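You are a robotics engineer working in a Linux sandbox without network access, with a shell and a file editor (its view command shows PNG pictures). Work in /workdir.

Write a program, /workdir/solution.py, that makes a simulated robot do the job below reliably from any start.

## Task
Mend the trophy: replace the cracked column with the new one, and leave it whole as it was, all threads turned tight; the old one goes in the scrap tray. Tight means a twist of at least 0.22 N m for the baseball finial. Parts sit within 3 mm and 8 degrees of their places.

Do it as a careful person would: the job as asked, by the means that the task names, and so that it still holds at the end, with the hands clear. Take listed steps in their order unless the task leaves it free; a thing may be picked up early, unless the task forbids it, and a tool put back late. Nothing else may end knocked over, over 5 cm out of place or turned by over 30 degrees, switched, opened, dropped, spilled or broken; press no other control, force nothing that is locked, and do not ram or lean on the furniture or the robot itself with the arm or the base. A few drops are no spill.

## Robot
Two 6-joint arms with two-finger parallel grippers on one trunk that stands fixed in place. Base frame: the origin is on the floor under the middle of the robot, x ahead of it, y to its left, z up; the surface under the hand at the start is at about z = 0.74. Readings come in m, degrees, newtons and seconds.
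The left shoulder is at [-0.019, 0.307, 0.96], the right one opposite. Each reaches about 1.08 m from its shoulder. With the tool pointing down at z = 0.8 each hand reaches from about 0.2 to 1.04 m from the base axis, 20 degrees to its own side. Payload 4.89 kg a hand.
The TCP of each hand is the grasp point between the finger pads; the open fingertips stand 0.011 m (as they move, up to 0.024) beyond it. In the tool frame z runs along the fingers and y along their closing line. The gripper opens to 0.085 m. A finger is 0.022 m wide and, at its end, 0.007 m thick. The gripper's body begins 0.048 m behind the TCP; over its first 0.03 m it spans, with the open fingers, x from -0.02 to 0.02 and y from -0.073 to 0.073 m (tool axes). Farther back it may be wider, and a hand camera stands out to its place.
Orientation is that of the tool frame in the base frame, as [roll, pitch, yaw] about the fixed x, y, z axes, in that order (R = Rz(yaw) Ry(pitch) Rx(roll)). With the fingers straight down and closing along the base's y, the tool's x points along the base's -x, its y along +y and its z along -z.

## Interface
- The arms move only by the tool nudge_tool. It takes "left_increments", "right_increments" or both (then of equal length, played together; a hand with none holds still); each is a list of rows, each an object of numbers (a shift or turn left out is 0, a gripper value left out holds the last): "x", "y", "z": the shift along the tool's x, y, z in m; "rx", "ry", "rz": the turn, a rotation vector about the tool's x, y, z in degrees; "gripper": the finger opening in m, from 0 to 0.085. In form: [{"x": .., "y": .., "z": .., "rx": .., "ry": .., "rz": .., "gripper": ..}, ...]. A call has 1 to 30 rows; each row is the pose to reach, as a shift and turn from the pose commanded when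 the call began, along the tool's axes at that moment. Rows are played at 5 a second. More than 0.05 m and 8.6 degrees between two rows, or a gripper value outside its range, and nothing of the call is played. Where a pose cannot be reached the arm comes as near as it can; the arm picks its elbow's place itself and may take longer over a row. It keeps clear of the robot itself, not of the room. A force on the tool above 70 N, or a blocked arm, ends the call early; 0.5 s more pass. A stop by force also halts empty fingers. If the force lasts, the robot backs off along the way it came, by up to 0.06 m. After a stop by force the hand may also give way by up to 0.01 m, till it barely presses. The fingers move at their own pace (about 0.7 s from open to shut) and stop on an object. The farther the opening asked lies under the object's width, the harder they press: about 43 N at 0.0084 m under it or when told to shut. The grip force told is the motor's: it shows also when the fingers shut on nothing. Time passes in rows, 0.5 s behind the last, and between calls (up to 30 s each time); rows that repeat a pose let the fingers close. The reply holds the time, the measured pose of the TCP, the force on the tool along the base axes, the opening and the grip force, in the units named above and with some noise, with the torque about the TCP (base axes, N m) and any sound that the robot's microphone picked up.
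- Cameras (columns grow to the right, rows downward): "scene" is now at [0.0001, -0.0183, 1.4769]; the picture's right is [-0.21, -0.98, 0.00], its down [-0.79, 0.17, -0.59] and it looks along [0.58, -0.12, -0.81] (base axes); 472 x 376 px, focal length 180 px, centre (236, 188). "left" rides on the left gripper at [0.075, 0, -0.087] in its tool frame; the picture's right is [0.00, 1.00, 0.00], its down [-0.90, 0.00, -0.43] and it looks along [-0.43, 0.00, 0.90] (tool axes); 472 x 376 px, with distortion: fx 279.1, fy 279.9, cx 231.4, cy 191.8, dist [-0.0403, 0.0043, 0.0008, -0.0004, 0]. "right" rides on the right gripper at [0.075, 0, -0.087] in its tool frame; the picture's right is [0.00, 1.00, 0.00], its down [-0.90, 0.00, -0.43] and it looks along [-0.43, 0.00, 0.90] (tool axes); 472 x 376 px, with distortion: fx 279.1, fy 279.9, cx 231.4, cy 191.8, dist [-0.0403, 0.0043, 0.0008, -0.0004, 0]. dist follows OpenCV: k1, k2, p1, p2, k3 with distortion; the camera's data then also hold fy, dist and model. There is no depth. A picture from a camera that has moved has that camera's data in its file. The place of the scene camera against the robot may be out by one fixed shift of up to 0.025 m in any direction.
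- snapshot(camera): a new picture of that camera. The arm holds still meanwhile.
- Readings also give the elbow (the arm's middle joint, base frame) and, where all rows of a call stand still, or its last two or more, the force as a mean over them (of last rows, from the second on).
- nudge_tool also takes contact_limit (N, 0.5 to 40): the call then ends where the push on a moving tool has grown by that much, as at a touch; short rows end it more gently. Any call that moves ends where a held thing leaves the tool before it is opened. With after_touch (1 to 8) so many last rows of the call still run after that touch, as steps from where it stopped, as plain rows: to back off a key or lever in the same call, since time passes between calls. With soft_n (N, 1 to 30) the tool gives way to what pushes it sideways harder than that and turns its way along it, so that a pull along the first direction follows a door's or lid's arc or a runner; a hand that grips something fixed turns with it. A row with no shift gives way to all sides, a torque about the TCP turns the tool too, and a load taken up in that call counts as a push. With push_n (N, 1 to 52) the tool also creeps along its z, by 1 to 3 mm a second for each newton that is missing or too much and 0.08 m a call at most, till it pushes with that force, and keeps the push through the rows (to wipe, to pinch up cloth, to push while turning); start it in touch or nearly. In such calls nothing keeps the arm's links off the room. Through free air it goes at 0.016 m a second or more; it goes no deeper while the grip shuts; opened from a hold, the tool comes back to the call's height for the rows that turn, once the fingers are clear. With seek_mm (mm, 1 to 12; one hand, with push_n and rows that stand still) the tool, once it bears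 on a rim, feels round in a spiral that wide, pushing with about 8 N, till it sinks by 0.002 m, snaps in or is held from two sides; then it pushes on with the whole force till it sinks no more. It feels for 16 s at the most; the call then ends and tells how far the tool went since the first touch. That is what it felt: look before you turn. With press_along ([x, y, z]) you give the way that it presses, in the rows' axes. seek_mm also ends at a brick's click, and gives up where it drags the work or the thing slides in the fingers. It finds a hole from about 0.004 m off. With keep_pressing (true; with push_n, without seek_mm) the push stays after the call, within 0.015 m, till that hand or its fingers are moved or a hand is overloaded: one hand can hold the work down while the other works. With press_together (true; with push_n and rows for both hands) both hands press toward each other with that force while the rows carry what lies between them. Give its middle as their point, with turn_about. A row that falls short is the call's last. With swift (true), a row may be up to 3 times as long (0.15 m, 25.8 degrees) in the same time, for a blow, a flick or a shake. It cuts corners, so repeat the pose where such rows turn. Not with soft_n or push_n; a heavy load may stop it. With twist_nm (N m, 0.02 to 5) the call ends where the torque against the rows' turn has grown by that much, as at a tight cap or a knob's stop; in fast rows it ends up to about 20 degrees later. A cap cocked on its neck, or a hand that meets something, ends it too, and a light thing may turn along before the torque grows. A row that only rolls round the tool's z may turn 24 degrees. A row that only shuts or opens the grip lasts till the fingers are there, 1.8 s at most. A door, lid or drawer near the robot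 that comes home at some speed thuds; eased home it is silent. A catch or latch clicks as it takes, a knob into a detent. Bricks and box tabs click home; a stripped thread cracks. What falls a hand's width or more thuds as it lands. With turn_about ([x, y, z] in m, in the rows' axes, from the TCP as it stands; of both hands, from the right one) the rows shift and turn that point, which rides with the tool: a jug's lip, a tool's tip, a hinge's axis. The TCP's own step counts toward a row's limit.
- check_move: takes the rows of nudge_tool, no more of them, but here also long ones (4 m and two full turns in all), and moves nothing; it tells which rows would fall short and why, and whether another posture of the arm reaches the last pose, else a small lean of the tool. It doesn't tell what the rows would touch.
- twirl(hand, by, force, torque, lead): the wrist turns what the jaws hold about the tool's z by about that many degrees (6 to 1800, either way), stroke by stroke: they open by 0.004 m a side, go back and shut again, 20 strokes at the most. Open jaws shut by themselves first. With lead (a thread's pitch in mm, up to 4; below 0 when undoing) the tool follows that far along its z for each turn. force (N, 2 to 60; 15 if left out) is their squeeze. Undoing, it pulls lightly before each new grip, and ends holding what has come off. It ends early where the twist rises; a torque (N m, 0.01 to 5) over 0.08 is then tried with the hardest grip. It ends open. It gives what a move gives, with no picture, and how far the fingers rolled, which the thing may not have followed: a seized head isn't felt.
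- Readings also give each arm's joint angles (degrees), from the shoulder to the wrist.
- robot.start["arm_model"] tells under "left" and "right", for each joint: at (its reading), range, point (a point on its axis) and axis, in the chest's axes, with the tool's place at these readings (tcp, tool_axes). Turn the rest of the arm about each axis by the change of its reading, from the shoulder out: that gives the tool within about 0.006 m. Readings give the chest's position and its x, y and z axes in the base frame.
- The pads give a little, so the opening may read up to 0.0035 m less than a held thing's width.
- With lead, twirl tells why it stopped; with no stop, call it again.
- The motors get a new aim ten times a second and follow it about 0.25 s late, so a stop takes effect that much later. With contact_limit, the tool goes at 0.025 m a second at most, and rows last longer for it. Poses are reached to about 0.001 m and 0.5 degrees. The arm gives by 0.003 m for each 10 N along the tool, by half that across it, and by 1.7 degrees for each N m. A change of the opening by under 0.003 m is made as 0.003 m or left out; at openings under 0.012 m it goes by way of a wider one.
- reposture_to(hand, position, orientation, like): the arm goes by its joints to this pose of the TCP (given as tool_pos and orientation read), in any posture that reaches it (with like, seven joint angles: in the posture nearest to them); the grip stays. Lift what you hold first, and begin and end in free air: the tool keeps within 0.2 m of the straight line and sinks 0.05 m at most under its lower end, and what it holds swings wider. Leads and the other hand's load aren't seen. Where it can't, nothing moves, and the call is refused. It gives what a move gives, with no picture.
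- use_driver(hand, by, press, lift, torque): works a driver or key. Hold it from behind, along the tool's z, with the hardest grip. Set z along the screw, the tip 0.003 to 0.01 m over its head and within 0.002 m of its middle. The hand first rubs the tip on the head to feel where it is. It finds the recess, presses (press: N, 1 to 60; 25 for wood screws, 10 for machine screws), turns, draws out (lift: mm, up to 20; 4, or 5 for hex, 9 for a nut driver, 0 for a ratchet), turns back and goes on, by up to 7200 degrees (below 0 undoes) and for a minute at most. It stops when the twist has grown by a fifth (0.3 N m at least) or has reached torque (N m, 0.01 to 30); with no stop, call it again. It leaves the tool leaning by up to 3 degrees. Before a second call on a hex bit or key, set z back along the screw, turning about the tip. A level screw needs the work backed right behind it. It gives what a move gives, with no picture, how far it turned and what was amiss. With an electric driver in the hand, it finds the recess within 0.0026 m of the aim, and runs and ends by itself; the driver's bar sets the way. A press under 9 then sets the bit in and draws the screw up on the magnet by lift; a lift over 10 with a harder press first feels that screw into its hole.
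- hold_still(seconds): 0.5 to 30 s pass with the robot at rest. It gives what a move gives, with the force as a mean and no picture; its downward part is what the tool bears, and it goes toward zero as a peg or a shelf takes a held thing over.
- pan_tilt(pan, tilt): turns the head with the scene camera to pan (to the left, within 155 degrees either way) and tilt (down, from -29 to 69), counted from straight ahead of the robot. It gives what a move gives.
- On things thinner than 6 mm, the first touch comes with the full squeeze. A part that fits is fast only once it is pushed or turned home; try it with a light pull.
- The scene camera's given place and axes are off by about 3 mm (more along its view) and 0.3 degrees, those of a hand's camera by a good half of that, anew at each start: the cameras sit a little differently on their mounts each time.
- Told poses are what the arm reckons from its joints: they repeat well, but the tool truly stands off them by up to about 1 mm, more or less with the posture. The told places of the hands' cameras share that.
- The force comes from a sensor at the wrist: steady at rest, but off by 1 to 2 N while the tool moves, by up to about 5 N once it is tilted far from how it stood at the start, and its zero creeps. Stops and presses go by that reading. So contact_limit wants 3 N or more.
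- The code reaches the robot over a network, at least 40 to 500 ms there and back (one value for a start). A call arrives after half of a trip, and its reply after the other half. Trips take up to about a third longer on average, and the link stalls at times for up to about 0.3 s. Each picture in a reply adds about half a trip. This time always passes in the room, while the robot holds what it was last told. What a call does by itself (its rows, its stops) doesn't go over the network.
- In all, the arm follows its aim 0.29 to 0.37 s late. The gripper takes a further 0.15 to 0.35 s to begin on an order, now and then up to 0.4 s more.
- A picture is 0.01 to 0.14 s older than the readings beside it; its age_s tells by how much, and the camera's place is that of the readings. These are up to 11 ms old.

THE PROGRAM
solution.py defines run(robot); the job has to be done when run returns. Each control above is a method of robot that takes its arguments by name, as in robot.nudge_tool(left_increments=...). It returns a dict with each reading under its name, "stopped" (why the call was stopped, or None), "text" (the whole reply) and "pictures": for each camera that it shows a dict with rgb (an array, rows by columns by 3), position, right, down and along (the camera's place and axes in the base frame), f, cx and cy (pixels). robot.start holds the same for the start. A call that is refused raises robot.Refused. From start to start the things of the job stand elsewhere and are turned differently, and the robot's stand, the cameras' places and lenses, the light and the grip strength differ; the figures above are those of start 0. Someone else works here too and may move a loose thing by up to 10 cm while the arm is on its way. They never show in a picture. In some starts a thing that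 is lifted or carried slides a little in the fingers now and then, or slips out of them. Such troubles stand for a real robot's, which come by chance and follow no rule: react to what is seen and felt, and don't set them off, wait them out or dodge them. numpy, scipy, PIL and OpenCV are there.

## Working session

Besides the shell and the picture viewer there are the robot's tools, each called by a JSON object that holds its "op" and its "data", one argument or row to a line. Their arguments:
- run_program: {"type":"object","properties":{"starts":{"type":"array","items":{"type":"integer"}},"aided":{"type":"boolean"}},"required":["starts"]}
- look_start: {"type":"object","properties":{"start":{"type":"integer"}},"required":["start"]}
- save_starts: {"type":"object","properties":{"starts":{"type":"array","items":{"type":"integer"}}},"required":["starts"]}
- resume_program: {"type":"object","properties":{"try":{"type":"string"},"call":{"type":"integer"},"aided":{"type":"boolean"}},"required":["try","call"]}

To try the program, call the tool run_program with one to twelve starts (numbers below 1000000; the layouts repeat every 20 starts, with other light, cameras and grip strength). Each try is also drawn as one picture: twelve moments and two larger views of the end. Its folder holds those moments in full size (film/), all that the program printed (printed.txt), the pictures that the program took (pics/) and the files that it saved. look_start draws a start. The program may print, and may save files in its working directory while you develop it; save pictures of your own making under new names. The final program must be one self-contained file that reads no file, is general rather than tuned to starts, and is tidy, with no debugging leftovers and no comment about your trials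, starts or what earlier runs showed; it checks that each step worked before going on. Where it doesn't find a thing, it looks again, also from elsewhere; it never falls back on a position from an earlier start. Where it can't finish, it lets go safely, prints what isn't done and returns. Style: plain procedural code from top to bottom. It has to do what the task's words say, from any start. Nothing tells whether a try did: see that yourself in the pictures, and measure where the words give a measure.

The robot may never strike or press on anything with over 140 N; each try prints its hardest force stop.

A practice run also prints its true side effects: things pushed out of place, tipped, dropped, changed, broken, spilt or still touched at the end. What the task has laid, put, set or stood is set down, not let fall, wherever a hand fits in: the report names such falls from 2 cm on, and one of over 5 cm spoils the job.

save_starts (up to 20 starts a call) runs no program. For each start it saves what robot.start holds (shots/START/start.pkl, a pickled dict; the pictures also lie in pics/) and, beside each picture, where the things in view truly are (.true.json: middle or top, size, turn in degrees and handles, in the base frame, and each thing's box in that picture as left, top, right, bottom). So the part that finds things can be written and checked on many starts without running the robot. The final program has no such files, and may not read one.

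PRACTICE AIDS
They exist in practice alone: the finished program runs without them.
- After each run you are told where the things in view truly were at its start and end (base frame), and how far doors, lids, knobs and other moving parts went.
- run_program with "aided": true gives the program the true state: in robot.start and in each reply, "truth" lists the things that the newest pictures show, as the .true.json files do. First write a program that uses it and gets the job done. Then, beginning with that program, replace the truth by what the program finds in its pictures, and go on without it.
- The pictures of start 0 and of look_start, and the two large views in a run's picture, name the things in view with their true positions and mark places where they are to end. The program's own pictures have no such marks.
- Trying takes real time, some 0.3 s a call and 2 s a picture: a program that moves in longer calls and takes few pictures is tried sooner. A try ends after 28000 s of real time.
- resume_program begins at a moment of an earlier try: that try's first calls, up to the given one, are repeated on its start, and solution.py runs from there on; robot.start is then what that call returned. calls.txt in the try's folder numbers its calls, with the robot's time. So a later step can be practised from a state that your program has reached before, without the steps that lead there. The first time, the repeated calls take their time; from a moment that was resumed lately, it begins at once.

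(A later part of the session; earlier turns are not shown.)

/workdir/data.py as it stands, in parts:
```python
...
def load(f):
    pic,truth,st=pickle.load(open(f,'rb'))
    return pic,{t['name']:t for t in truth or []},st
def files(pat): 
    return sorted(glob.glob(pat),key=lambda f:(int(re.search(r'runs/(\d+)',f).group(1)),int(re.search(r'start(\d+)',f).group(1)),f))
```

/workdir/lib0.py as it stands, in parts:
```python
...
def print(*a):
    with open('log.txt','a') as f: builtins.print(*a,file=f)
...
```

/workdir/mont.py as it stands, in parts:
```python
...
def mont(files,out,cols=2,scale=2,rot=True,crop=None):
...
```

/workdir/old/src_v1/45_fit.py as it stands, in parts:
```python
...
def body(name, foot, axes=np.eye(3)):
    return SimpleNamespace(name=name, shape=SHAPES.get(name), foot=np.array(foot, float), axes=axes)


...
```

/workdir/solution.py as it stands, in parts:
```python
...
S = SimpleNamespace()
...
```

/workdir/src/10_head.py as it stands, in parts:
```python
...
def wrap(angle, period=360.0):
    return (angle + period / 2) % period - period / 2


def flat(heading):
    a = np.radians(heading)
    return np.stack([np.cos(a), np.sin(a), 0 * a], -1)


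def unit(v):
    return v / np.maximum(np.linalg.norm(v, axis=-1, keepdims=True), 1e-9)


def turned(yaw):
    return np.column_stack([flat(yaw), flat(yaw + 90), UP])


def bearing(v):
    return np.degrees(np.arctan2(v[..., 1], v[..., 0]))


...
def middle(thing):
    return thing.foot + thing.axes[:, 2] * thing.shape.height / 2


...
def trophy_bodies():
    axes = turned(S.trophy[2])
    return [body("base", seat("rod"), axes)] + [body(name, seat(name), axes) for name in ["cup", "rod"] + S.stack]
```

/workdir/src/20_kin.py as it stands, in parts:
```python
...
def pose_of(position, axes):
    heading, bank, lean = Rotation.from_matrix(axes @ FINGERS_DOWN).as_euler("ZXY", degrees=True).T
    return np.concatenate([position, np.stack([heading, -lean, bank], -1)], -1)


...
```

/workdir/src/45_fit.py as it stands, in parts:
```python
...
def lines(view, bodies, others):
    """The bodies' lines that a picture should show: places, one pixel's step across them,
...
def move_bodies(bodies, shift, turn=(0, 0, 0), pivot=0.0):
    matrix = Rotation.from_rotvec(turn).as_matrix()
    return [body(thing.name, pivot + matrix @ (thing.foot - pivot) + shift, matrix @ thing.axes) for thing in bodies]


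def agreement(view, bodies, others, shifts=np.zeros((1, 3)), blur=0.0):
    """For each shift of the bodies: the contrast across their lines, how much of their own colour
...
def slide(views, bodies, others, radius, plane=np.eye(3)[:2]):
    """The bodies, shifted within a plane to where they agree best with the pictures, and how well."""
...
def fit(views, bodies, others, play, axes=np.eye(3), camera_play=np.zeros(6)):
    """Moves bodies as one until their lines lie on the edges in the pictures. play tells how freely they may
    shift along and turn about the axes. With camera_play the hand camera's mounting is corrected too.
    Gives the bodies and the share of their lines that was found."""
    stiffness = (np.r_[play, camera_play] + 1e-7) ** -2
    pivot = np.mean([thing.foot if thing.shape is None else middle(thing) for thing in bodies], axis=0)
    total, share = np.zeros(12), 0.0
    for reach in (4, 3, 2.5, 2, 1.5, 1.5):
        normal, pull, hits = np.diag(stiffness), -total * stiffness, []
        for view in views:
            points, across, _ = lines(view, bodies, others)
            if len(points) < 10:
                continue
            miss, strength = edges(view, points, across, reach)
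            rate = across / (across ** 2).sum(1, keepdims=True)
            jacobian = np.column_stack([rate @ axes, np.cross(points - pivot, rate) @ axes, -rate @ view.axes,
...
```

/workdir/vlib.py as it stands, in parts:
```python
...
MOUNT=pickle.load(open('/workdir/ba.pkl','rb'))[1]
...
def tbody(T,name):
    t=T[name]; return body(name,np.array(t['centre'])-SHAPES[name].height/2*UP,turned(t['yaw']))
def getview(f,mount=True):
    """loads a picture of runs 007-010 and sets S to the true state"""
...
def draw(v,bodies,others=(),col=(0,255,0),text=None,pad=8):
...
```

View /workdir/my/a.png

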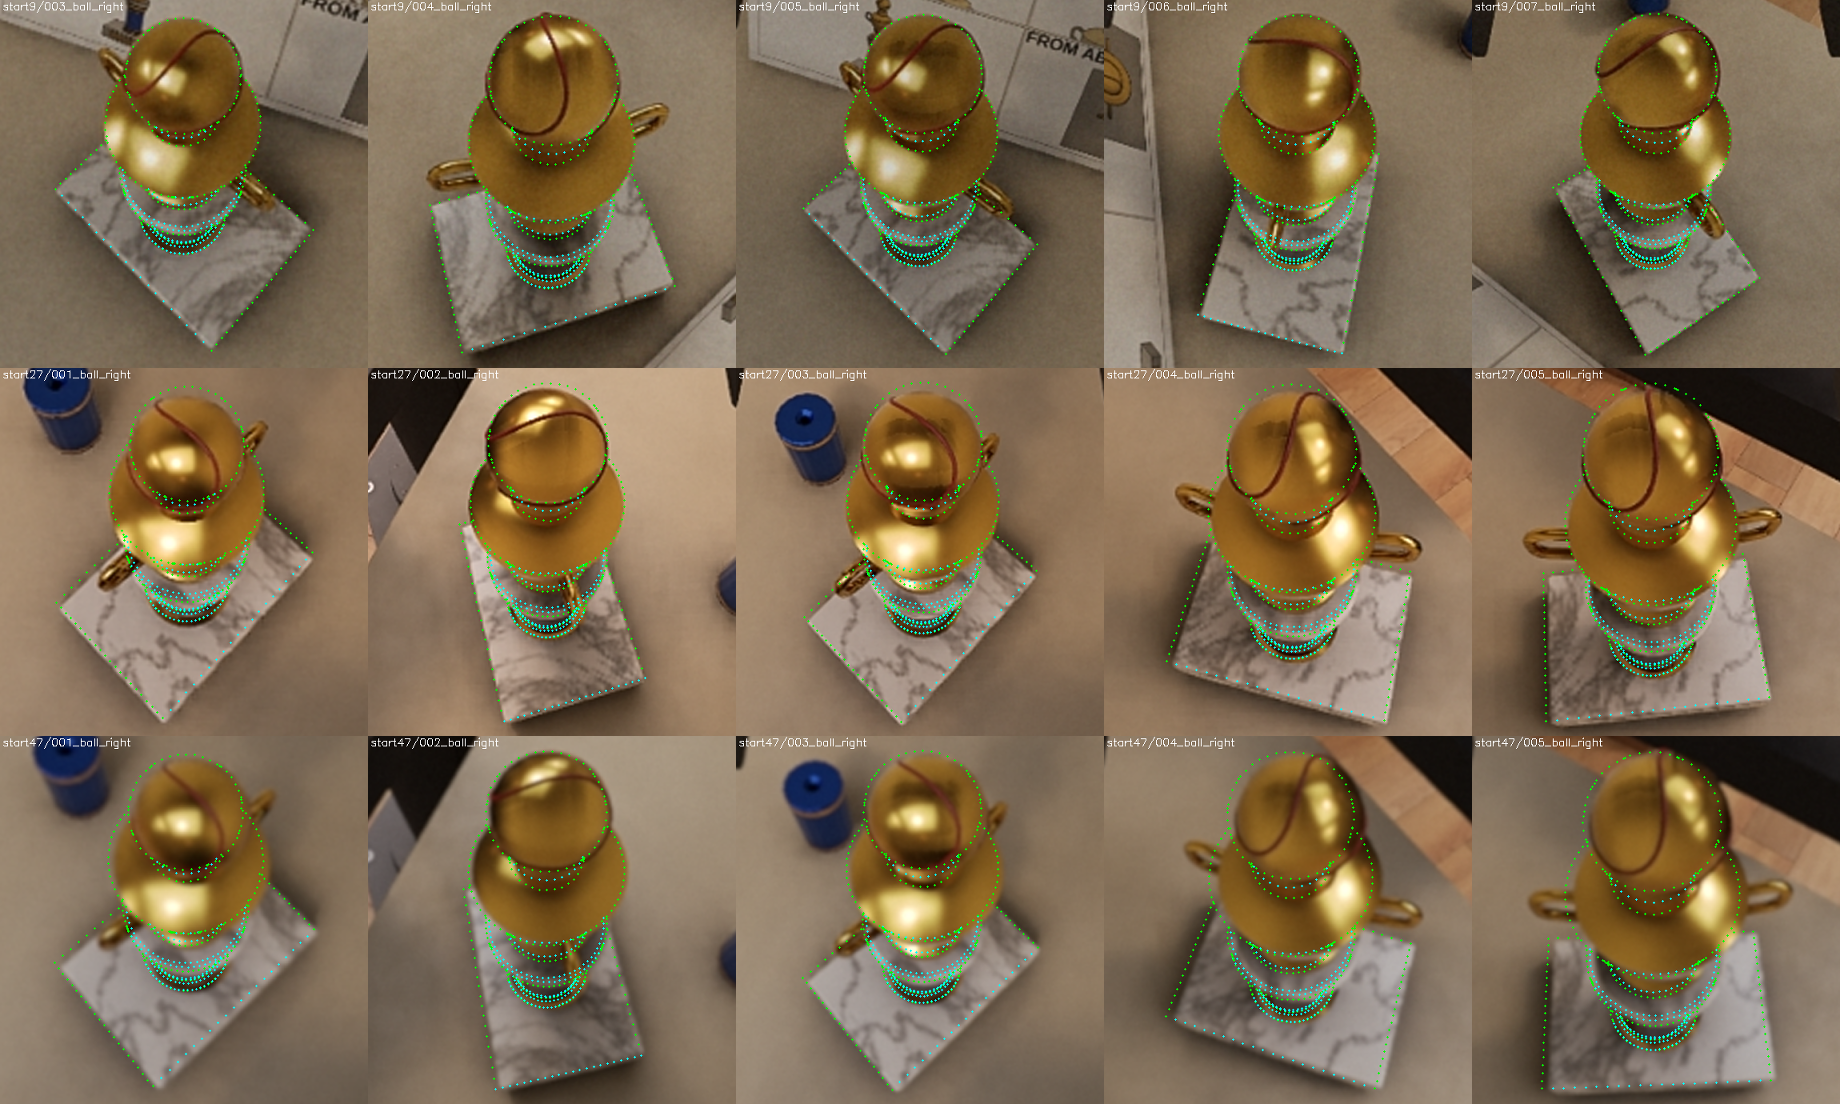

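```bash
cd /workdir; sed -i 's/    for reach in (4, 3, 2.5, 2, 1.5, 1.5):/    for reach in (12, 10, 8, 6, 5) * bool(np.any(camera_play)) + (4, 3, 2.5, 2, 1.5, 1.5):/' src/45_fit.py
cat > t4.py <<'E'
exec(open('vlib.py').read())
rng=np.random.default_rng(int(sys.argv[1]))
def setT(b): S.trophy=np.r_[b[0].foot[:2],bearing(b[0].axes[:,0])]
for run in sorted(glob.glob('runs/007_start*')+glob.glob('runs/009_start*')):
    fs=data.files(run+'/*_ball_right*.pkl')
    S.mounting=np.r_[rng.normal(0,.0015,3),rng.normal(0,.002,3)]; vs=[getview(f,False) for f in fs[:5]]
    true=S.trophy.copy(); t0=time.time()
    S.trophy=true+np.r_[rng.uniform(-.03,.03,2),rng.uniform(-20,20)]
    S.loose={}
    b,sc=slide(vs[:1],trophy_bodies()[1:],[],0.04)
    b,sc2=slide(vs[:1],b,[],0.008)
    b,sh=fit(vs[:1],b,[],[.005,.005,0,0,0,0]); S.trophy[:2]=b[0].foot[:2]
    e1=(S.trophy-true)[:2]*1000
    b,sh2=fit(vs,trophy_bodies()[1:],[],[.005,.005,0,0,0,0],camera_play=[.002]*3+[.0005]*3)
    S.trophy[:2]=b[0].foot[:2]
    yaws=np.arange(0,180,2.); B=trophy_bodies()
    sc3=[np.mean([[1,1,-1]@agreement(v,[body('base',B[0].foot,turned(y))],B[1:]) for v in vs]) for y in yaws]
    S.trophy[2]=yaws[np.argmax(sc3)]
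    b,sh3=fit(vs,trophy_bodies(),[],[.005,.005,0,0,0,.05],camera_play=[.001]*3+[.001]*3); setT(b)
    print(run[5:],len(vs),'first',e1.round(1),round(sc,2),round(sc2,2),round(sh,2),round(sh2,2),'| final',((S.trophy-true)[:2]*1000).round(1),round(wrap(S.trophy[2]-true[2],180),1),round(sh3,2),'yaw sc',round(max(sc3),2),'| mount',(S.mounting[:3]*1000).round(1),np.degrees(S.mounting[3:]).round(2),((S.mounting-MOUNT[run[5:]])[:3]*1000).round(1) if run[5:] in MOUNT else '',round(time.time()-t0,1))
E
python3 t4.py 1 > /tmp/a1 & python3 t4.py 2 > /tmp/a2; wait; cat /tmp/a1; echo; cut -d'|' -f2 /tmp/a2
```

```text
007_start0 5 first [1.3 1.4] 1.22 1.31 0.66 0.73 | final [-0.3  0.7] 0.4 0.74 yaw sc 1.58 | mount [0.5 0.3 1.4] [-0.01  0.02  0.02] [-0.   0.1  0.3] 3.0
007_start1 5 first [-0.  -1.4] 1.38 1.36 0.74 0.75 | final [ 0.7 -0.4] -0.2 0.76 yaw sc 1.67 | mount [ 0.3  1.  -1.3] [-0.19  0.06 -0.02] [-0.2 -0.   0.2] 2.8
007_start10 5 first [-1.2  0.4] 1.13 1.31 0.77 0.79 | final [-1.   0.2] 0.0 0.78 yaw sc 1.59 | mount [-0.8 -0.2 -1.7] [-0.13  0.02  0.06] [ 0.  -0.   0.3] 2.6
007_start11 5 first [ 0.1 -1.7] 1.19 1.34 0.82 0.83 | final [0.7 0.3] 0.5 0.82 yaw sc 1.49 | mount [ 0.6  0.7 -2.1] [0.02 0.02 0.02] [ 0.5 -0.   0.3] 2.5
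007_start2 5 first [-1.9 -0.7] 1.23 1.21 0.63 0.74 | final [-0.8  0.2] 0.0 0.74 yaw sc 1.58 | mount [-1.9  0.3 -4.4] [0.08 0.08 0.01] [ 0.4 -0.4 -0.5] 2.5
007_start3 5 first [-2.4 -0.2] 1.29 1.37 0.79 0.79 | final [-0.8  0.3] -0.2 0.79 yaw sc 1.54 | mount [ 0.   1.1 -0.8] [-0.02  0.09  0.04] [ 0.1 -0.5 -0.1] 2.5
007_start4 5 first [0.6 2.6] 1.2 1.23 0.68 0.74 | final [0.2 0.1] -0.4 0.75 yaw sc 1.39 | mount [-1.5 -1.  -3.3] [-0.02 -0.02  0.03] [ 0.1 -0.4 -0.4] 2.5
007_start5 5 first [ 1.2 -2.5] 1.28 1.3 0.75 0.79 | final [ 0.7 -0.3] 0.2 0.78 yaw sc 1.51 | mount [ 0.7  0.3 -4.1] [-0.11  0.11 -0.18] [-0.6 -0.1 -0.1] 2.5
007_start6 5 first [-0.3  0.1] 1.19 1.26 0.66 0.68 | final [-0.8 -0. ] -0.3 0.7 yaw sc 1.59 | mount [-1.8 -0.  -0.1] [-0.05  0.09 -0.11] [ 0.3 -0.4 -0.2] 2.4
007_start7 5 first [-4.9  2.3] 1.21 1.28 0.65 0.46 | final [-0.2 -0.3] 0.2 0.74 yaw sc 1.04 | mount [-1.3  0.1  1.9] [-0.21 -0.06 -0.14] [-0.  -0.2  0.6] 2.5
007_start8 5 first [-0.1  0.9] 1.39 1.4 0.82 0.82 | final [ 0.6 -0.5] 0.3 0.81 yaw sc 1.61 | mount [-0.2 -0.2 -0.3] [-0.18  0.09 -0.26] [-0.5  0.3  0.5] 2.4
007_start9 5 first [-1.1 -2. ] 1.33 1.38 0.81 0.81 | final [-0.3  0.2] 0.3 0.8 yaw sc 1.61 | mount [2.5 0.4 3. ] [-0.03  0.03  0.11] [0.2 0.1 0.9] 2.5
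009_start12 5 first [-2.   3.1] 1.34 1.3 0.75 0.79 | final [-0.7 -0.9] 0.0 0.79 yaw sc 1.51 | mount [-1.4  0.5 -2.2] [ 0.06 -0.03  0.09]  2.7
009_start13 5 first [-3.5  0.8] 1.36 1.35 0.76 0.76 | final [-1.3 -0.1] 0.5 0.76 yaw sc 1.56 | mount [-1.1 -0.8  0.5] [-0.03 -0.03 -0.21]  2.9
009_start14 5 first [-0.5 -1.5] 1.27 1.35 0.79 0.83 | final [-0.5  0.3] -0.6 0.82 yaw sc 1.64 | mount [-0.   0.1  1.2] [-0.09 -0.08  0.04]  3.0
009_start15 5 first [0.4 0.4] 1.12 1.32 0.81 0.81 | final [0.8 1.1] 0.0 0.81 yaw sc 1.55 | mount [-0.3 -0.9  1.5] [-0.07 -0.17 -0.14]  3.0
009_start16 5 first [0.5 1.1] 1.19 1.29 0.79 0.79 | final [0.  1.2] 0.3 0.8 yaw sc 1.61 | mount [-0.1 -1.4 -3.3] [-0.17  0.26 -0.02]  3.2
009_start17 5 first [ 1.9 -2.4] 1.17 1.26 0.76 0.8 | final [-0.1 -0.9] -0.2 0.81 yaw sc 1.6 | mount [-0.5 -0.2 -2.7] [ 0.    0.22 -0.15]  2.9
009_start18 5 first [-0.7 -0.5] 1.35 1.32 0.73 0.77 | final [-0.2 -1.2] 0.6 0.78 yaw sc 1.63 | mount [-1.7  1.1 -1.6] [0.05 0.23 0.02]  3.2
009_start19 5 first [1.6 2.1] 1.19 1.34 0.79 0.79 | final [0.8 0.6] 0.4 0.79 yaw sc 1.54 | mount [-0.4 -0.2 -2. ] [-0.14 -0.07 -0.15]  3.1
009_start27 5 first [-4.8  1.7] 1.23 1.37 0.76 0.79 | final [-0.8  0.5] -0.1 0.8 yaw sc 1.58 | mount [-0.9  2.2  0.2] [-0.03  0.33 -0.02]  3.0
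009_start47 5 first [-2.9 -2.8] 1.15 1.27 0.66 0.7 | final [-0.8  0.4] 0.2 0.73 yaw sc 1.49 | mount [1.8 0.6 0.2] [-0.07  0.08  0.2 ]  2.8
009_start67 5 first [-2.8 -0. ] 1.24 1.33 0.76 0.76 | final [-0.6 -0.7] 0.0 0.78 yaw sc 1.52 | mount [ 0.1 -0.2  0.8] [-0.05 -0.02  0.09]  2.7
009_start7 5 first [-2.9  4.2] 1.34 1.3 0.67 0.49 | final [-0.2 -0.3] 0.1 0.73 yaw sc 1.31 | mount [-0.9  0.1  1.8] [-0.23 -0.13 -0.05]  2.5

 final [-0.3  0.7] 0.4 0.74 yaw sc 1.58 
 final [ 0.7 -0.4] -0.4 0.76 yaw sc 1.67 
 final [-1.   0.2] 0.0 0.78 yaw sc 1.59 
 final [0.7 0.3] 0.4 0.82 yaw sc 1.27 
 final [-0.8  0.2] -0.2 0.74 yaw sc 1.6 
 final [-0.7  0.3] -0.2 0.79 yaw sc 1.56 
 final [0.2 0.1] -0.3 0.75 yaw sc 1.38 
 final [ 0.7 -0.3] 0.3 0.78 yaw sc 1.5 
 final [-0.8 -0. ] -0.4 0.71 yaw sc 1.59 
 final [-0.1 -0.3] 0.1 0.74 yaw sc 1.52 
 final [ 0.6 -0.5] 0.2 0.81 yaw sc 1.62 
 final [-0.3  0.2] 0.3 0.8 yaw sc 1.61 
 final [-0.7 -0.9] 0.3 0.79 yaw sc 1.51 
 final [-1.3 -0. ] 0.4 0.76 yaw sc 1.58 
 final [-0.5  0.3] -0.6 0.82 yaw sc 1.65 
 final [0.8 1.1] -0.1 0.8 yaw sc 1.54 
 final [0.  1.2] -0.0 0.8 yaw sc 1.59 
 final [-0.1 -0.9] -0.4 0.8 yaw sc 1.59 
 final [-0.2 -1.2] 0.6 0.78 yaw sc 1.65 
 final [0.8 0.6] 0.2 0.79 yaw sc 1.54 
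 final [-0.8  0.5] -0.3 0.8 yaw sc 1.58 
 final [-0.8  0.4] 0.3 0.74 yaw sc 1.54 
 final [-0.6 -0.7] 0.2 0.78 yaw sc 1.55 
 final [-0.2 -0.3] 0.2 0.73 yaw sc 1.33 
```

```bash
cd /workdir; cat > t6.py <<'E'
exec(open('vlib.py').read())
rng=np.random.default_rng(0)
def held_body(view):
    position, axes = view.tool
    return body(S.held.name, position + axes @ S.held.foot, axes @ S.held.axes)
R=[]
for s in map(int,sys.argv[2:]):
  for f in data.files(f'runs/007_start{s}/*_right_*.pkl'):
    v=getview(f); lab=v.label
    if lab in ('survey','ball','trouble','lost','ball_in'): continue
    H=[held_body(v)] if S.held else []; L=list(S.loose.values()); TB=trophy_bodies()
    if 'trophy base' in v.T and lab in ('off','before_off','near_off','over_high','over','on','near_on','entered'):
        b0=move_bodies(TB,np.r_[rng.normal(0,.0025,2),0])
        b,sc=slide([v],b0,H+L,0.009); b,sh=fit([v],b,H+L,[.003,.003,0,0,0,.01])
        hd=pose_of(*v.tool)[3]; e=(b[0].foot-TB[0].foot)
        R.append(dict(kind='T',f=f,s=s,lab=lab,name=(v.held or '')+'/'+(S.stack[-1] if S.stack else '-'),e=e*1000,hd=hd,yaw=wrap(bearing(b[0].axes[:,0])-S.trophy[2]),sh=sh,ag=agreement(v,b,H+L)[:,0],n=len(lines(v,b,H+L)[0])))
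    if S.held and v.T[v.held]['tilt']<8 and np.linalg.norm(S.held.foot)<0.07 and lab in('off','up','before_down','over_high','over'):
        A=v.tool[1]; b0=move_bodies(H,A@(rng.normal(0,.002,3)*[1,0.1,1]),A@(rng.normal(0,.04,3)*[0.3,1,0]),middle(H[0]))
        b,sc=slide([v],b0,[],0.009,A.T[[0,2]]); b,sh=fit([v],b,[],[.003,.0005,.003,.01,.03,.01],A)
        hd=pose_of(*v.tool)[3]
        R.append(dict(kind='H',f=f,s=s,lab=lab,name=v.held,e=(middle(b[0])-middle(H[0]))*1000,hd=hd,t=np.degrees(b[0].axes[:,2]@turned(hd))[:2],tt=v.T[v.held]['tilt'],sh=sh,ag=agreement(v,b,[])[:,0]))
    if lab in('down','before_up','at_up'):
        c=[n for n in SHAPES if n in v.T and n not in S.stack and v.T[n]['tilt']<2]
        n=min(c,key=lambda n:np.linalg.norm(v.T[n]['centre']-v.tool[0])); P=[tbody(v.T,n)]; O=TB+[x for x in L if x.name!=n]
        b0=move_bodies(P,np.r_[rng.normal(0,.004,2),0]); b,sc=slide([v],b0,O,0.015); b,sh=fit([v],b,O,[.003,.003,0,0,0,0])
        R.append(dict(kind='P',f=f,s=s,lab=lab,name=n,e=(b[0].foot-P[0].foot)*1000,hd=pose_of(*v.tool)[3],sh=sh,ag=agreement(v,b,O)[:,0]))
        b0=move_bodies(P,np.r_[0.06*flat(rng.uniform(0,360))]); b,sc=slide([v],b0,O,0.015); b,sh=fit([v],b,O,[.003,.003,0,0,0,0])
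        R.append(dict(kind='N',f=f,s=s,lab=lab,name=n,e=(b[0].foot-P[0].foot)*1000,hd=pose_of(*v.tool)[3],sh=sh,ag=agreement(v,b,O)[:,0]))
pickle.dump(R,open(sys.argv[1],'wb'))
E
cat > t6r.py <<'E'
import pickle,numpy as np,collections
R=pickle.load(open('/tmp/r1.pkl','rb'))+pickle.load(open('/tmp/r2.pkl','rb'))
off={s:np.median([r['e'] for r in R if r['s']==s and r['kind']=='T' and r['name'].startswith('/')],axis=0) for s in range(12)}
G=collections.defaultdict(list)
for r in R: G[(r['kind'],r['name'] if r['kind']!='T' else r['name'], r['lab'] if r['kind']=='P' else '')].append(r)
np.set_printoptions(suppress=True,linewidth=220)
for k in sorted(G):
    g=G[k]; E=[]
    for r in g:
        a=np.radians(r['hd']); e=r['e']-(off[r['s']] if k[0]=='T' else 0); E.append([e[0]*np.cos(a)+e[1]*np.sin(a),-e[0]*np.sin(a)+e[1]*np.cos(a),e[2]])
    E=np.array(E); sh=np.array([r['sh'] for r in g]); ag=np.array([r['ag'] for r in g]); q=ag@[1,1,-1]
    ex=''
    if k[0]=='H': t=np.array([r['t'] for r in g if r['tt']<=1]); ex='tilt mean %s max %s'%(t.mean(0).round(1),abs(t).max(0).round(1))
    if k[0]=='T': ex='yaw max %.1f n %d'%(max(abs(r['yaw']) for r in g),min(r['n'] for r in g))
    if k[0]=='N': print(*k,len(g),'share max %.2f  q max %.2f  in max %.2f'%(sh.max(),q.max(),ag[:,1].max())); continue
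    print(*k,len(g),'mean',E.mean(0).round(1),'max',abs(E).max(0).round(1),'share %.2f/%.2f q %.2f/%.2f in %.2f out %.2f'%(sh.min(),np.median(sh),q.min(),np.median(q),ag[:,1].min(),ag[:,2].max()),ex)
E
python3 t6.py /tmp/r1.pkl 0 1 2 3 4 5 & python3 t6.py /tmp/r2.pkl 6 7 8 9 10 11; wait; python3 t6r.py
```

```text
H column ring  33 mean [ 1.2  0.1 -0.6] max [3.3 0.8 2.1] share 0.70/0.88 q 1.35/1.50 in 0.38 out 0.14 tilt mean [ 0.2 -0. ] max [1.7 0.5]
H cracked column  14 mean [ 3.4  0.1 -0.5] max [9.6 0.9 1.5] share 0.52/0.69 q 0.88/0.97 in 0.00 out 0.06 tilt mean [-0.4  0.1] max [2.4 0.8]
H cup riser  24 mean [ 0.9  0.2 -0.3] max [4.6 1.1 2. ] share 0.49/0.91 q 1.21/1.50 in 0.49 out 0.31 tilt mean [-0.9  0. ] max [4.2 0.5]
H finial  21 mean [ 0.2 -0.2  0.2] max [2.4 1.2 2.2] share 0.69/0.78 q 1.26/1.44 in 0.73 out 0.41 tilt mean [ 0.1 -0. ] max [3. 2.]
H marble disc  31 mean [-0.1  0.1  0.1] max [10.7  1.1  7. ] share 0.25/0.71 q 0.40/0.73 in 0.15 out 0.77 tilt mean [-0.5 -0. ] max [3.8 1.7]
H new column  21 mean [ 5.2 -0.1 -0.9] max [12.4  1.2  5.9] share 0.34/0.58 q 1.06/1.31 in 0.23 out 0.44 tilt mean [-0.2  0.1] max [6.1 1.6]
H urn  23 mean [0.  0.1 0.1] max [1.3 1.1 2.8] share 0.52/0.86 q 1.20/1.43 in 0.47 out 0.24 tilt mean [ 0.4 -0.1] max [3.7 0.6]
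N column ring  21 share max 0.23  q max 0.45  in max 0.40
N cracked column  7 share max 0.33  q max 0.49  in max 0.30
N cup riser  12 share max 0.26  q max 0.32  in max 0.20
N finial  10 share max 0.10  q max 0.14  in max 0.10
N marble disc  19 share max 0.18  q max 0.31  in max 0.29
N new column  14 share max 0.27  q max 0.69  in max 0.48
N urn  12 share max 0.20  q max 0.29  in max 0.39
P column ring at_up 7 mean [0.2 0.  0. ] max [0.9 0.8 0. ] share 0.87/0.94 q 1.42/1.54 in 0.59 out 0.11 
P column ring before_up 7 mean [-0.1 -0.1 -0. ] max [0.7 1.2 0. ] share 0.86/0.92 q 1.79/1.91 in 0.88 out 0.05 
P column ring down 7 mean [0.2 0.  0. ] max [0.9 1.  0. ] share 0.84/0.92 q 1.83/1.88 in 0.96 out 0.14 
P cracked column down 7 mean [0.3 0.1 0. ] max [0.8 0.9 0. ] share 0.70/0.82 q 1.11/1.17 in 0.16 out 0.00 
P cup riser at_up 2 mean [ 0.1  0.  -0. ] max [0.3 0.1 0. ] share 0.92/0.94 q 1.67/1.73 in 0.81 out 0.12 
P cup riser before_up 2 mean [0.5 0.1 0. ] max [0.9 0.3 0. ] share 0.87/0.88 q 1.27/1.51 in 0.49 out 0.21 
P cup riser down 8 mean [ 0.1 -0.1  0. ] max [1.1 0.8 0. ] share 0.86/0.88 q 1.22/1.73 in 0.48 out 0.24 
P finial down 10 mean [ 0.4 -0.  -0. ] max [1.5 0.8 0. ] share 0.81/0.86 q 1.76/1.81 in 0.99 out 0.23 
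P marble disc at_up 6 mean [-0.   0.3  0. ] max [0.4 0.6 0. ] share 0.65/0.78 q 0.74/0.98 in 0.11 out 0.02 
P marble disc before_up 6 mean [-0.2  0.1  0. ] max [0.5 0.5 0. ] share 0.73/0.77 q 1.12/1.26 in 0.36 out 0.01 
P marble disc down 7 mean [ 0.1 -0.1  0. ] max [0.7 1.2 0. ] share 0.70/0.81 q 1.13/1.28 in 0.35 out 0.01 
P new column at_up 7 mean [ 0.4 -0.1  0. ] max [1.6 1.6 0. ] share 0.52/0.93 q 0.87/1.17 in 0.01 out 0.00 
P new column before_up 7 mean [ 0.1 -0.3 -0. ] max [0.8 1.3 0. ] share 0.60/0.82 q 1.29/1.32 in 0.32 out 0.00 
P urn at_up 1 mean [ 0.2 -0.   0. ] max [0.2 0.  0. ] share 0.92/0.92 q 1.61/1.61 in 0.75 out 0.10 
P urn before_up 1 mean [-0.   0.1  0. ] max [0.  0.1 0. ] share 0.97/0.97 q 1.83/1.83 in 0.95 out 0.09 
P urn down 10 mean [0.  0.1 0. ] max [0.9 1.2 0. ] share 0.91/0.96 q 1.75/1.83 in 0.89 out 0.20 
T /column ring  26 mean [ 0. -0. -0.] max [0.5 0.4 0. ] share 0.71/0.83 q 1.34/1.46 in 0.46 out 0.06 yaw max 1.5 n 287
T /cracked column  14 mean [-0.  0.  0.] max [0.4 0.4 0. ] share 0.75/0.84 q 1.18/1.38 in 0.30 out 0.10 yaw max 0.5 n 252
T /cup riser  22 mean [ 0.1  0.  -0. ] max [0.5 0.5 0. ] share 0.72/0.79 q 1.09/1.29 in 0.43 out 0.20 yaw max 0.9 n 458
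T /marble disc  20 mean [ 0.1 -0.   0. ] max [0.4 0.5 0. ] share 0.63/0.75 q 1.02/1.15 in 0.37 out 0.22 yaw max 0.7 n 309
T /new column  14 mean [ 0.1 -0.   0. ] max [0.6 0.5 0. ] share 0.68/0.77 q 1.32/1.51 in 0.42 out 0.04 yaw max 1.1 n 256
T /urn  20 mean [ 0.  -0.1  0. ] max [0.7 0.8 0. ] share 0.77/0.81 q 1.35/1.43 in 0.60 out 0.22 yaw max 0.4 n 497
T column ring/cracked column  7 mean [-0.1  0.1 -0. ] max [0.4 0.3 0. ] share 0.76/0.81 q 1.31/1.37 in 0.42 out 0.04 yaw max 0.6 n 358
T column ring/new column  19 mean [ 0.1  0.1 -0. ] max [0.4 0.6 0. ] share 0.72/0.77 q 1.25/1.49 in 0.38 out 0.08 yaw max 0.8 n 328
T cracked column/-  7 mean [-0.7 -0.1 -0. ] max [1.2 0.6 0. ] share 0.72/0.85 q 1.52/1.71 in 0.76 out 0.19 yaw max 0.3 n 153
T cup riser/marble disc  16 mean [ 0.2  0.1 -0. ] max [0.7 0.3 0. ] share 0.65/0.75 q 0.96/1.12 in 0.31 out 0.23 yaw max 0.7 n 364
T finial/urn  11 mean [nan nan nan] max [nan nan nan] share 0.68/0.72 q 1.33/1.43 in 0.65 out 0.26 yaw max 0.7 n 470
T marble disc/column ring  24 mean [-0. -0. -0.] max [1.8 0.4 0. ] share 0.75/0.83 q 1.38/1.55 in 0.51 out 0.05 yaw max 0.9 n 17
T new column/-  21 mean [-0.8 -0.1 -0. ] max [2.2 0.6 0. ] share 0.64/0.78 q 1.23/1.68 in 0.52 out 0.08 yaw max 0.3 n 166
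T urn/cup riser  13 mean [ 0. -0. -0.] max [0.6 0.6 0. ] share 0.67/0.75 q 1.24/1.29 in 0.65 out 0.33 yaw max 0.3 n 555
numpy/_core/fromnumeric.py:3860: RuntimeWarning: Mean of empty slice.
  return _methods._mean(a, axis=axis, dtype=dtype,
numpy/_core/_methods.py:144: RuntimeWarning: invalid value encountered in scalar divide
  ret = ret.dtype.type(ret / rcount)
```

```bash
cd /workdir; cat > t7.py <<'E'
exec(open('vlib.py').read())
R=pickle.load(open('/tmp/r1.pkl','rb'))+pickle.load(open('/tmp/r2.pkl','rb'))
H=[r for r in R if r['kind']=='H']
ims=[]
for n,k in (('new column',4),('cracked column',2),('marble disc',2),('cup riser',2),('column ring',2)):
    g=sorted([r for r in H if r['name']==n],key=lambda r:-np.linalg.norm(r['e']))
    seen=set()
    for r in g:
        if r['s'] in seen: continue
        seen.add(r['s']); v=getview(r['f']); b=[tbody(v.T,n)]
        ims.append(draw(v,b,text=str(r['e'].round(1))))
        if len(seen)==k: break
mont.mont(ims,'my/a.png',4,1,False)
E
python3 t7.py
```

```text
(no output)
```

View /workdir/my/a.png

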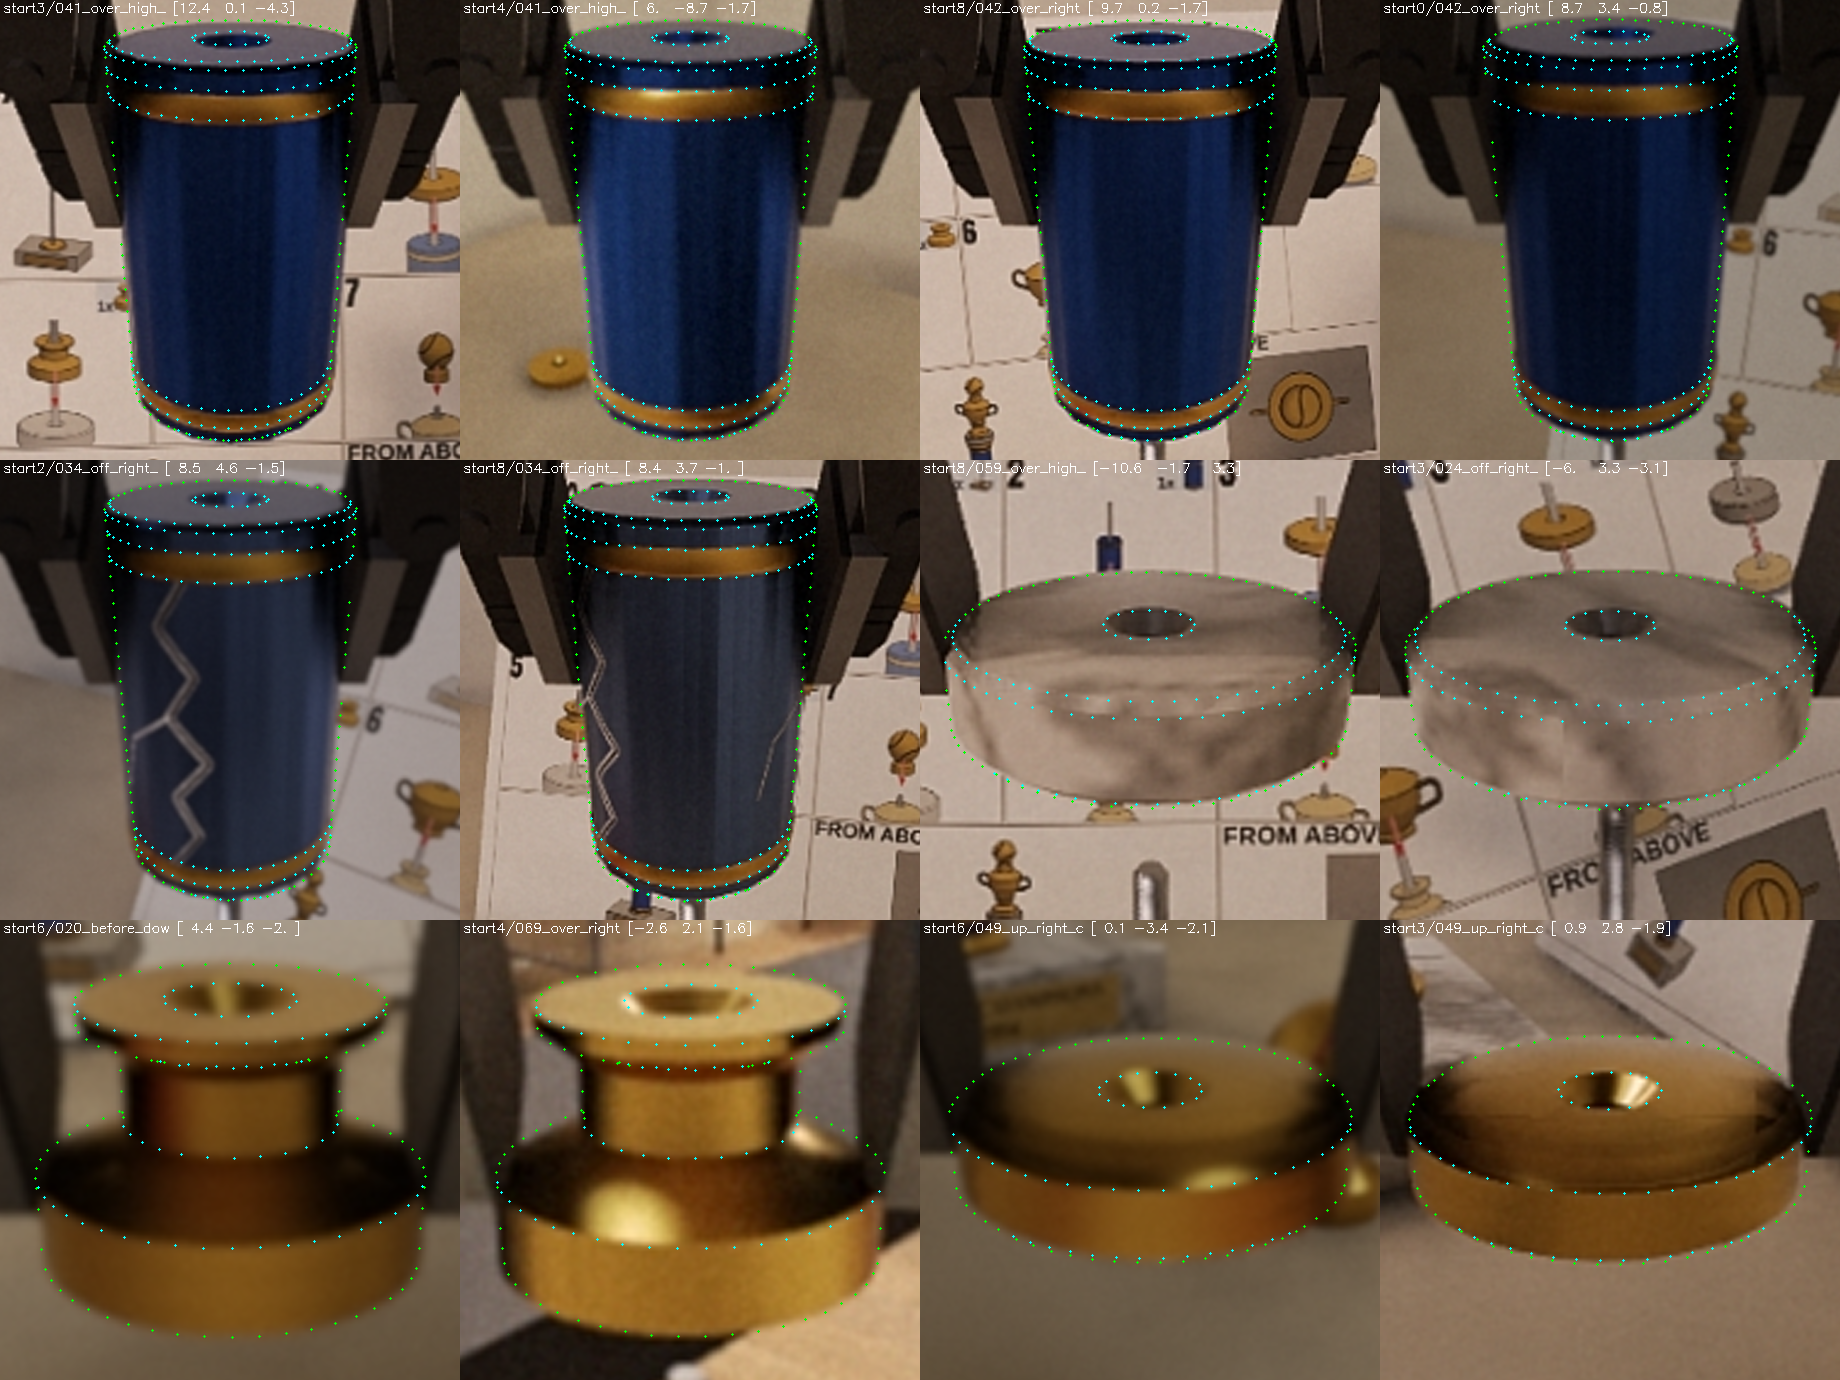

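```bash
cd /workdir; cat > t8.py <<'E'
exec(open('vlib.py').read())
rng=np.random.default_rng(0)
def held_body(view):
    position, axes = view.tool
    return body(S.held.name, position + axes @ S.held.foot, axes @ S.held.axes)
R=[]
for s in map(int,sys.argv[2:]):
  for f in data.files(f'runs/007_start{s}/*_right_*.pkl'):
    if not re.search(r'\d_(off|up|before_down|over_high|over)_right',f): continue
    v=getview(f); lab=v.label
    if S.held and v.T[v.held]['tilt']<8 and np.linalg.norm(S.held.foot)<0.07:
        H=[held_body(v)]
        A=v.tool[1]; b0=move_bodies(H,A@(rng.normal(0,.003,3)*[1,0.1,1]),A@(rng.normal(0,.06,3)*[0.3,1,0]),middle(H[0]))
        play=[.003,.0005,.003,.01,.03,.01]
        c=[fit([v],move_bodies(b0,v.axes[:,1]*d,A[:,1]*t,middle(b0[0])),[],play,A) for d in (0,-.003,.003,-.006,.006,-.009,.009) for t in (0,-.12,.12)]
        b,sh=max(c,key=lambda x:x[1]); b,sh=fit([v],b,[],play,A)
        hd=pose_of(*v.tool)[3]
        R.append(dict(kind='H',f=f,s=s,lab=lab,name=v.held,e=(middle(b[0])-middle(H[0]))*1000,hd=hd,t=np.degrees(b[0].axes[:,2]@turned(hd))[:2],tt=v.T[v.held]['tilt'],sh=sh,ag=agreement(v,b,[])[:,0]))
pickle.dump(R,open(sys.argv[1],'wb'))
E
time (python3 t8.py /tmp/r1.pkl 0 1 2 3 4 5 & python3 t8.py /tmp/r2.pkl 6 7 8 9 10 11; wait); python3 t6r.py 2>/dev/null; python3 - <<'E'
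import pickle,numpy as np
R=pickle.load(open('/tmp/r1.pkl','rb'))+pickle.load(open('/tmp/r2.pkl','rb'))
for r in sorted(R,key=lambda r:-np.linalg.norm(r['e']))[:12]: print(r['f'],r['e'].round(1),r['t'].round(1),r['tt'],round(r['sh'],2))
E
```

```text
H column ring  33 mean [ 0.7  0.1 -0.2] max [2.1 0.8 1.1] share 0.73/0.88 q 1.27/1.46 in 0.45 out 0.19 tilt mean [-0.1  0. ] max [1.7 1. ]
H cracked column  14 mean [-0.4  0.   0.6] max [4.4 0.9 3.6] share 0.58/0.81 q 0.86/0.95 in 0.00 out 0.04 tilt mean [-1.3 -0.2] max [5.9 0.8]
H cup riser  24 mean [ 0.2  0.2 -0. ] max [1.  1.3 0.7] share 0.86/0.91 q 1.37/1.49 in 0.56 out 0.32 tilt mean [-0.1 -0.1] max [0.5 0.6]
H finial  21 mean [ 0.2 -0.1  0.6] max [ 3.3  1.2 10.5] share 0.63/0.78 q 0.88/1.41 in 0.49 out 0.48 tilt mean [-0.6  0.1] max [12.5  1.3]
H marble disc  31 mean [-0.   0.2  0.3] max [3.9 1.2 3. ] share 0.44/0.72 q 0.18/0.58 in 0.02 out 0.75 tilt mean [-0.3 -0. ] max [3.1 1.5]
H new column  21 mean [ 0.5 -0.1 -0.5] max [3.8 1.1 2.5] share 0.61/0.81 q 0.94/1.20 in 0.09 out 0.08 tilt mean [0.6 0.1] max [3.8 0.9]
H urn  23 mean [0.  0.2 0.5] max [2.9 1.1 6.5] share 0.48/0.86 q 0.84/1.43 in 0.41 out 0.24 tilt mean [ 0.2 -0.1] max [0.5 0.7]
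runs/007_start3/009_off_right_baseball-finial.pkl [ 0.8  0.7 10.5] [-12.5  -0.3] 0 0.63
runs/007_start1/015_before_down_right_trophy-urn.pkl [2.1 2.  6.5] [-14.7  -0.2] 3 0.48
runs/007_start3/036_before_down_right_cracked-column.pkl [-2.4 -3.8  3.6] [-4.1  0.5] 1 0.67
runs/007_start4/034_off_right_cracked-column.pkl [-0.1 -4.4  3.6] [-4.4 -0.5] 0 0.67
runs/007_start4/058_up_right_marble-disc.pkl [3.5 1.9 1.5] [ 1.9 -1.5] 0 0.44
runs/007_start3/042_over_right_new-column.pkl [-3.9  0.3  0.2] [ 0.2 -0. ] 0 0.61
runs/007_start8/058_up_right_marble-disc.pkl [-2.   0.8  3. ] [-2.8  0.6] 0 0.48
runs/007_start6/040_up_right_new-column.pkl [ 2.  -1.7 -2.5] [ 3.8 -0.4] 0 0.67
runs/007_start0/034_off_right_cracked-column.pkl [ 3.5 -0.6 -0.3] [-0.9  0.2] 0 0.68
runs/007_start6/009_off_right_baseball-finial.pkl [-3.2 -0.5 -0.7] [ 3.1 -0.1] 0 0.72
runs/007_start2/040_up_right_new-column.pkl [-0.6 -3.  -0.4] [-1.   0.2] 0 0.67
runs/007_start0/040_up_right_new-column.pkl [ 2.5  1.7 -0.3] [-1.  -0.2] 0 0.67
real	0m19.516s
user	0m32.369s
sys	0m0.160s
```

```bash
cd /workdir; cat >> src/45_fit.py <<'E'


def best_fit(views, bodies, others, play, axes=np.eye(3), tries=40):
    """Like fit, but begun again and again from around the best fit so far."""
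    best = fit(views, bodies, others, play, axes)
    for jump in np.random.default_rng(0).normal(size=(tries, 6)) * play:
        start = move_bodies(best[0], axes @ jump[:3], axes @ jump[3:], middle(best[0][-1]))
        best = max(best, fit(views, start, others, play, axes), key=lambda result: result[1])
    return fit(views, best[0], others, play, axes)
E
python3 - <<'E'
s=open('/workdir/t8.py').read()
i=s.index('        play=['); j=s.index('        hd=')
s=s[:i]+'''        b,sh=best_fit([v],b0,[],[.003,.0003,.003,.01,.06,0],A)
'''+s[j:]
open('/workdir/t8.py','w').write(s)
E
cat > t8r.sh <<'E'
python3 t8.py /tmp/r1.pkl 0 1 2 3 4 5 & python3 t8.py /tmp/r2.pkl 6 7 8 9 10 11; wait; python3 t6r.py 2>/dev/null; python3 - <<'F'
import pickle,numpy as np
R=pickle.load(open('/tmp/r1.pkl','rb'))+pickle.load(open('/tmp/r2.pkl','rb'))
for r in sorted(R,key=lambda r:-np.linalg.norm(r['e']))[:10]: print(r['f'],r['e'].round(1),r['t'].round(1),r['tt'],round(r['sh'],2))
F
E
time bash t8r.sh
```

```text
H column ring  33 mean [0.5 0.1 0. ] max [7.1 0.8 7.3] share 0.63/0.88 q 1.07/1.45 in 0.34 out 0.18 tilt mean [-0.5 -0. ] max [9.2 0.7]
H cracked column  14 mean [-1.4  0.2  0.9] max [7.5 0.8 5. ] share 0.44/0.82 q 0.73/0.95 in 0.00 out 0.04 tilt mean [-3.1 -0. ] max [19.9  1.4]
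H cup riser  24 mean [ 0.   0.2 -0.1] max [3.  1.2 2.4] share 0.47/0.91 q 0.95/1.48 in 0.50 out 0.32 tilt mean [-1.1 -0.1] max [18.7  0.8]
H finial  21 mean [ 0.2 -0.   0.2] max [10.2  1.1 11.9] share 0.53/0.80 q 0.79/1.40 in 0.51 out 0.60 tilt mean [-3.9  0.3] max [24.2  4.4]
H marble disc  31 mean [0.1 0.2 0.1] max [6.9 1.2 2. ] share 0.45/0.73 q 0.17/0.71 in 0.03 out 0.75 tilt mean [-0.5  0. ] max [10.1  0.8]
H new column  21 mean [-0.1 -0.1  0. ] max [4.  1.3 1.2] share 0.67/0.85 q 1.02/1.23 in 0.07 out 0.10 tilt mean [-0.2  0.1] max [2.6 0.7]
H urn  23 mean [0.6 0.2 0.1] max [6.4 1.4 6. ] share 0.55/0.86 q 0.84/1.42 in 0.46 out 0.36 tilt mean [-1.8 -0.1] max [15.1  2. ]
runs/007_start10/010_before_down_right_baseball-finial.pkl [-1.9 -1.2 11.9] [-14.6   0.2] 1 0.53
runs/007_start5/009_off_right_baseball-finial.pkl [10.  -2.3 -6.1] [-16.1  -2.3] 2 0.54
runs/007_start2/030_before_down_right_column-ring.pkl [-6.4 -3.2  7.3] [-9.2  0.2] 0 0.63
runs/007_start2/036_before_down_right_cracked-column.pkl [-5.  -5.6  5. ] [-13.2  -0.3] 0 0.44
runs/007_start2/009_off_right_baseball-finial.pkl [-4.8 -1.5 -6.7] [3.4 4.4] 0 0.64
runs/007_start1/015_before_down_right_trophy-urn.pkl [ 3.3  2.3 -6. ] [-11.9   0.8] 3 0.63
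runs/007_start3/059_over_high_right_marble-disc.pkl [-6.7 -1.7 -2. ] [-10.1   0.3] 0 0.45
runs/007_start0/014_off_right_trophy-urn.pkl [ 3.2 -5.6 -0.8] [-14.4   0.2] 0 0.55
runs/007_start10/014_off_right_trophy-urn.pkl [0.5 4.8 4.2] [-15.1  -2. ] 0 0.55
runs/007_start4/036_before_down_right_cracked-column.pkl [-4.2 -4.2 -1.1] [-19.9  -0.1] 0 0.45
real	0m41.917s
user	1m10.792s
sys	0m0.170s
```

```bash
cd /workdir; python3 - <<'E'
s=open('/workdir/src/45_fit.py').read()
s=s[:s.index('\n\ndef best_fit')]
s+='''

def best_fit(views, bodies, others, play, axes, *rounds):
    """Like fit, but begun from many places: each round lists (shift, turn) from the best fit so far."""
    best = bodies, 0.0
    for jumps in rounds:
        starts = [move_bodies(best[0], shift, turn, middle(best[0][-1])) for shift, turn in jumps]
        best = max([best] + [fit(views, start, others, play, axes) for start in starts], key=lambda result: result[1])
    return best
'''
open('/workdir/src/45_fit.py','w').write(s)
s=open('/workdir/t8.py').read()
i=s.index('        b,sh=best_fit'); j=s.index('        hd=')
s=s[:i]+'''        ray=unit(middle(b0[0])-v.position); dn=np.cross(ray,A[:,1])
        wide=[(d*dn,t*A[:,1]) for d in np.linspace(-.01,.01,11) for t in np.linspace(-.2,.2,5)]
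        near=[(d*ray+e*dn,t*A[:,1]) for d in (-.004,0,.004) for e in (-.001,.001) for t in (-.05,0,.05)]
        b,sh=best_fit([v],b0,[],[.003,.0003,.003,.01,.03,0],A,wide,near,near)
'''+s[j:]
open('/workdir/t8.py','w').write(s)
E
time bash t8r.sh
```

```text
H column ring  33 mean [ 0.8  0.1 -0.2] max [2.4 0.7 1. ] share 0.80/0.91 q 1.27/1.45 in 0.43 out 0.19 tilt mean [-0.2 -0. ] max [1.2 0.7]
H cracked column  14 mean [-0.3  0.   0.3] max [0.6 0.8 0.8] share 0.80/0.84 q 0.93/0.95 in 0.00 out 0.05 tilt mean [-0.2 -0.2] max [0.8 0.6]
H cup riser  24 mean [ 0.2  0.2 -0. ] max [1.1 1.2 0.7] share 0.89/0.92 q 1.40/1.49 in 0.55 out 0.32 tilt mean [-0.1 -0.1] max [0.4 0.8]
H finial  21 mean [-0.  -0.   0.1] max [5.8 0.9 6.4] share 0.55/0.82 q 0.79/1.44 in 0.58 out 0.65 tilt mean [-0.1  0.2] max [14.3  1.1]
H marble disc  31 mean [0.3 0.2 0.1] max [1.4 1.2 0.9] share 0.59/0.74 q 0.17/0.71 in 0.02 out 0.76 tilt mean [-0.2 -0. ] max [0.8 0.7]
H new column  21 mean [-0.2 -0.1 -0.1] max [0.9 1.3 0.6] share 0.80/0.87 q 1.10/1.24 in 0.14 out 0.07 tilt mean [-0.1 -0. ] max [0.5 0.4]
H urn  23 mean [0.1 0.2 0. ] max [3.7 1.2 5.2] share 0.66/0.87 q 1.11/1.47 in 0.48 out 0.24 tilt mean [-0.5 -0.1] max [12.1  0.6]
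runs/007_start2/009_off_right_baseball-finial.pkl [ 5.6  1.2 -6.4] [8.2 0.4] 0 0.55
runs/007_start8/014_off_right_trophy-urn.pkl [ 1.7  3.3 -5.2] [-12.1  -0.1] 0 0.66
runs/007_start3/009_off_right_baseball-finial.pkl [-1.2 -0.4  4.9] [-14.3   0.4] 0 0.61
runs/007_start6/009_off_right_baseball-finial.pkl [-3.1 -0.5 -0.5] [ 2.2 -0.1] 0 0.75
runs/007_start2/010_before_down_right_baseball-finial.pkl [ 1.5  1.7 -1.7] [2.3 0.5] 0 0.87
runs/007_start6/029_off_right_column-ring.pkl [ 1.8  1.6 -1. ] [-0.7 -0.1] 0 0.91
runs/007_start2/049_up_right_column-ring.pkl [ 1.6  1.5 -0.7] [-0.9  0. ] 0 0.91
runs/007_start2/029_off_right_column-ring.pkl [ 1.4  1.5 -0.5] [-0.1  0.5] 0 0.89
runs/007_start5/009_off_right_baseball-finial.pkl [ 1.4 -0.8  1.2] [-2.3 -2.5] 2 0.85
runs/007_start6/030_before_down_right_column-ring.pkl [-0.2 -1.7 -0.8] [-0.7  0.7] 1 0.88
real	1m30.502s
user	2m30.081s
sys	0m0.191s
```

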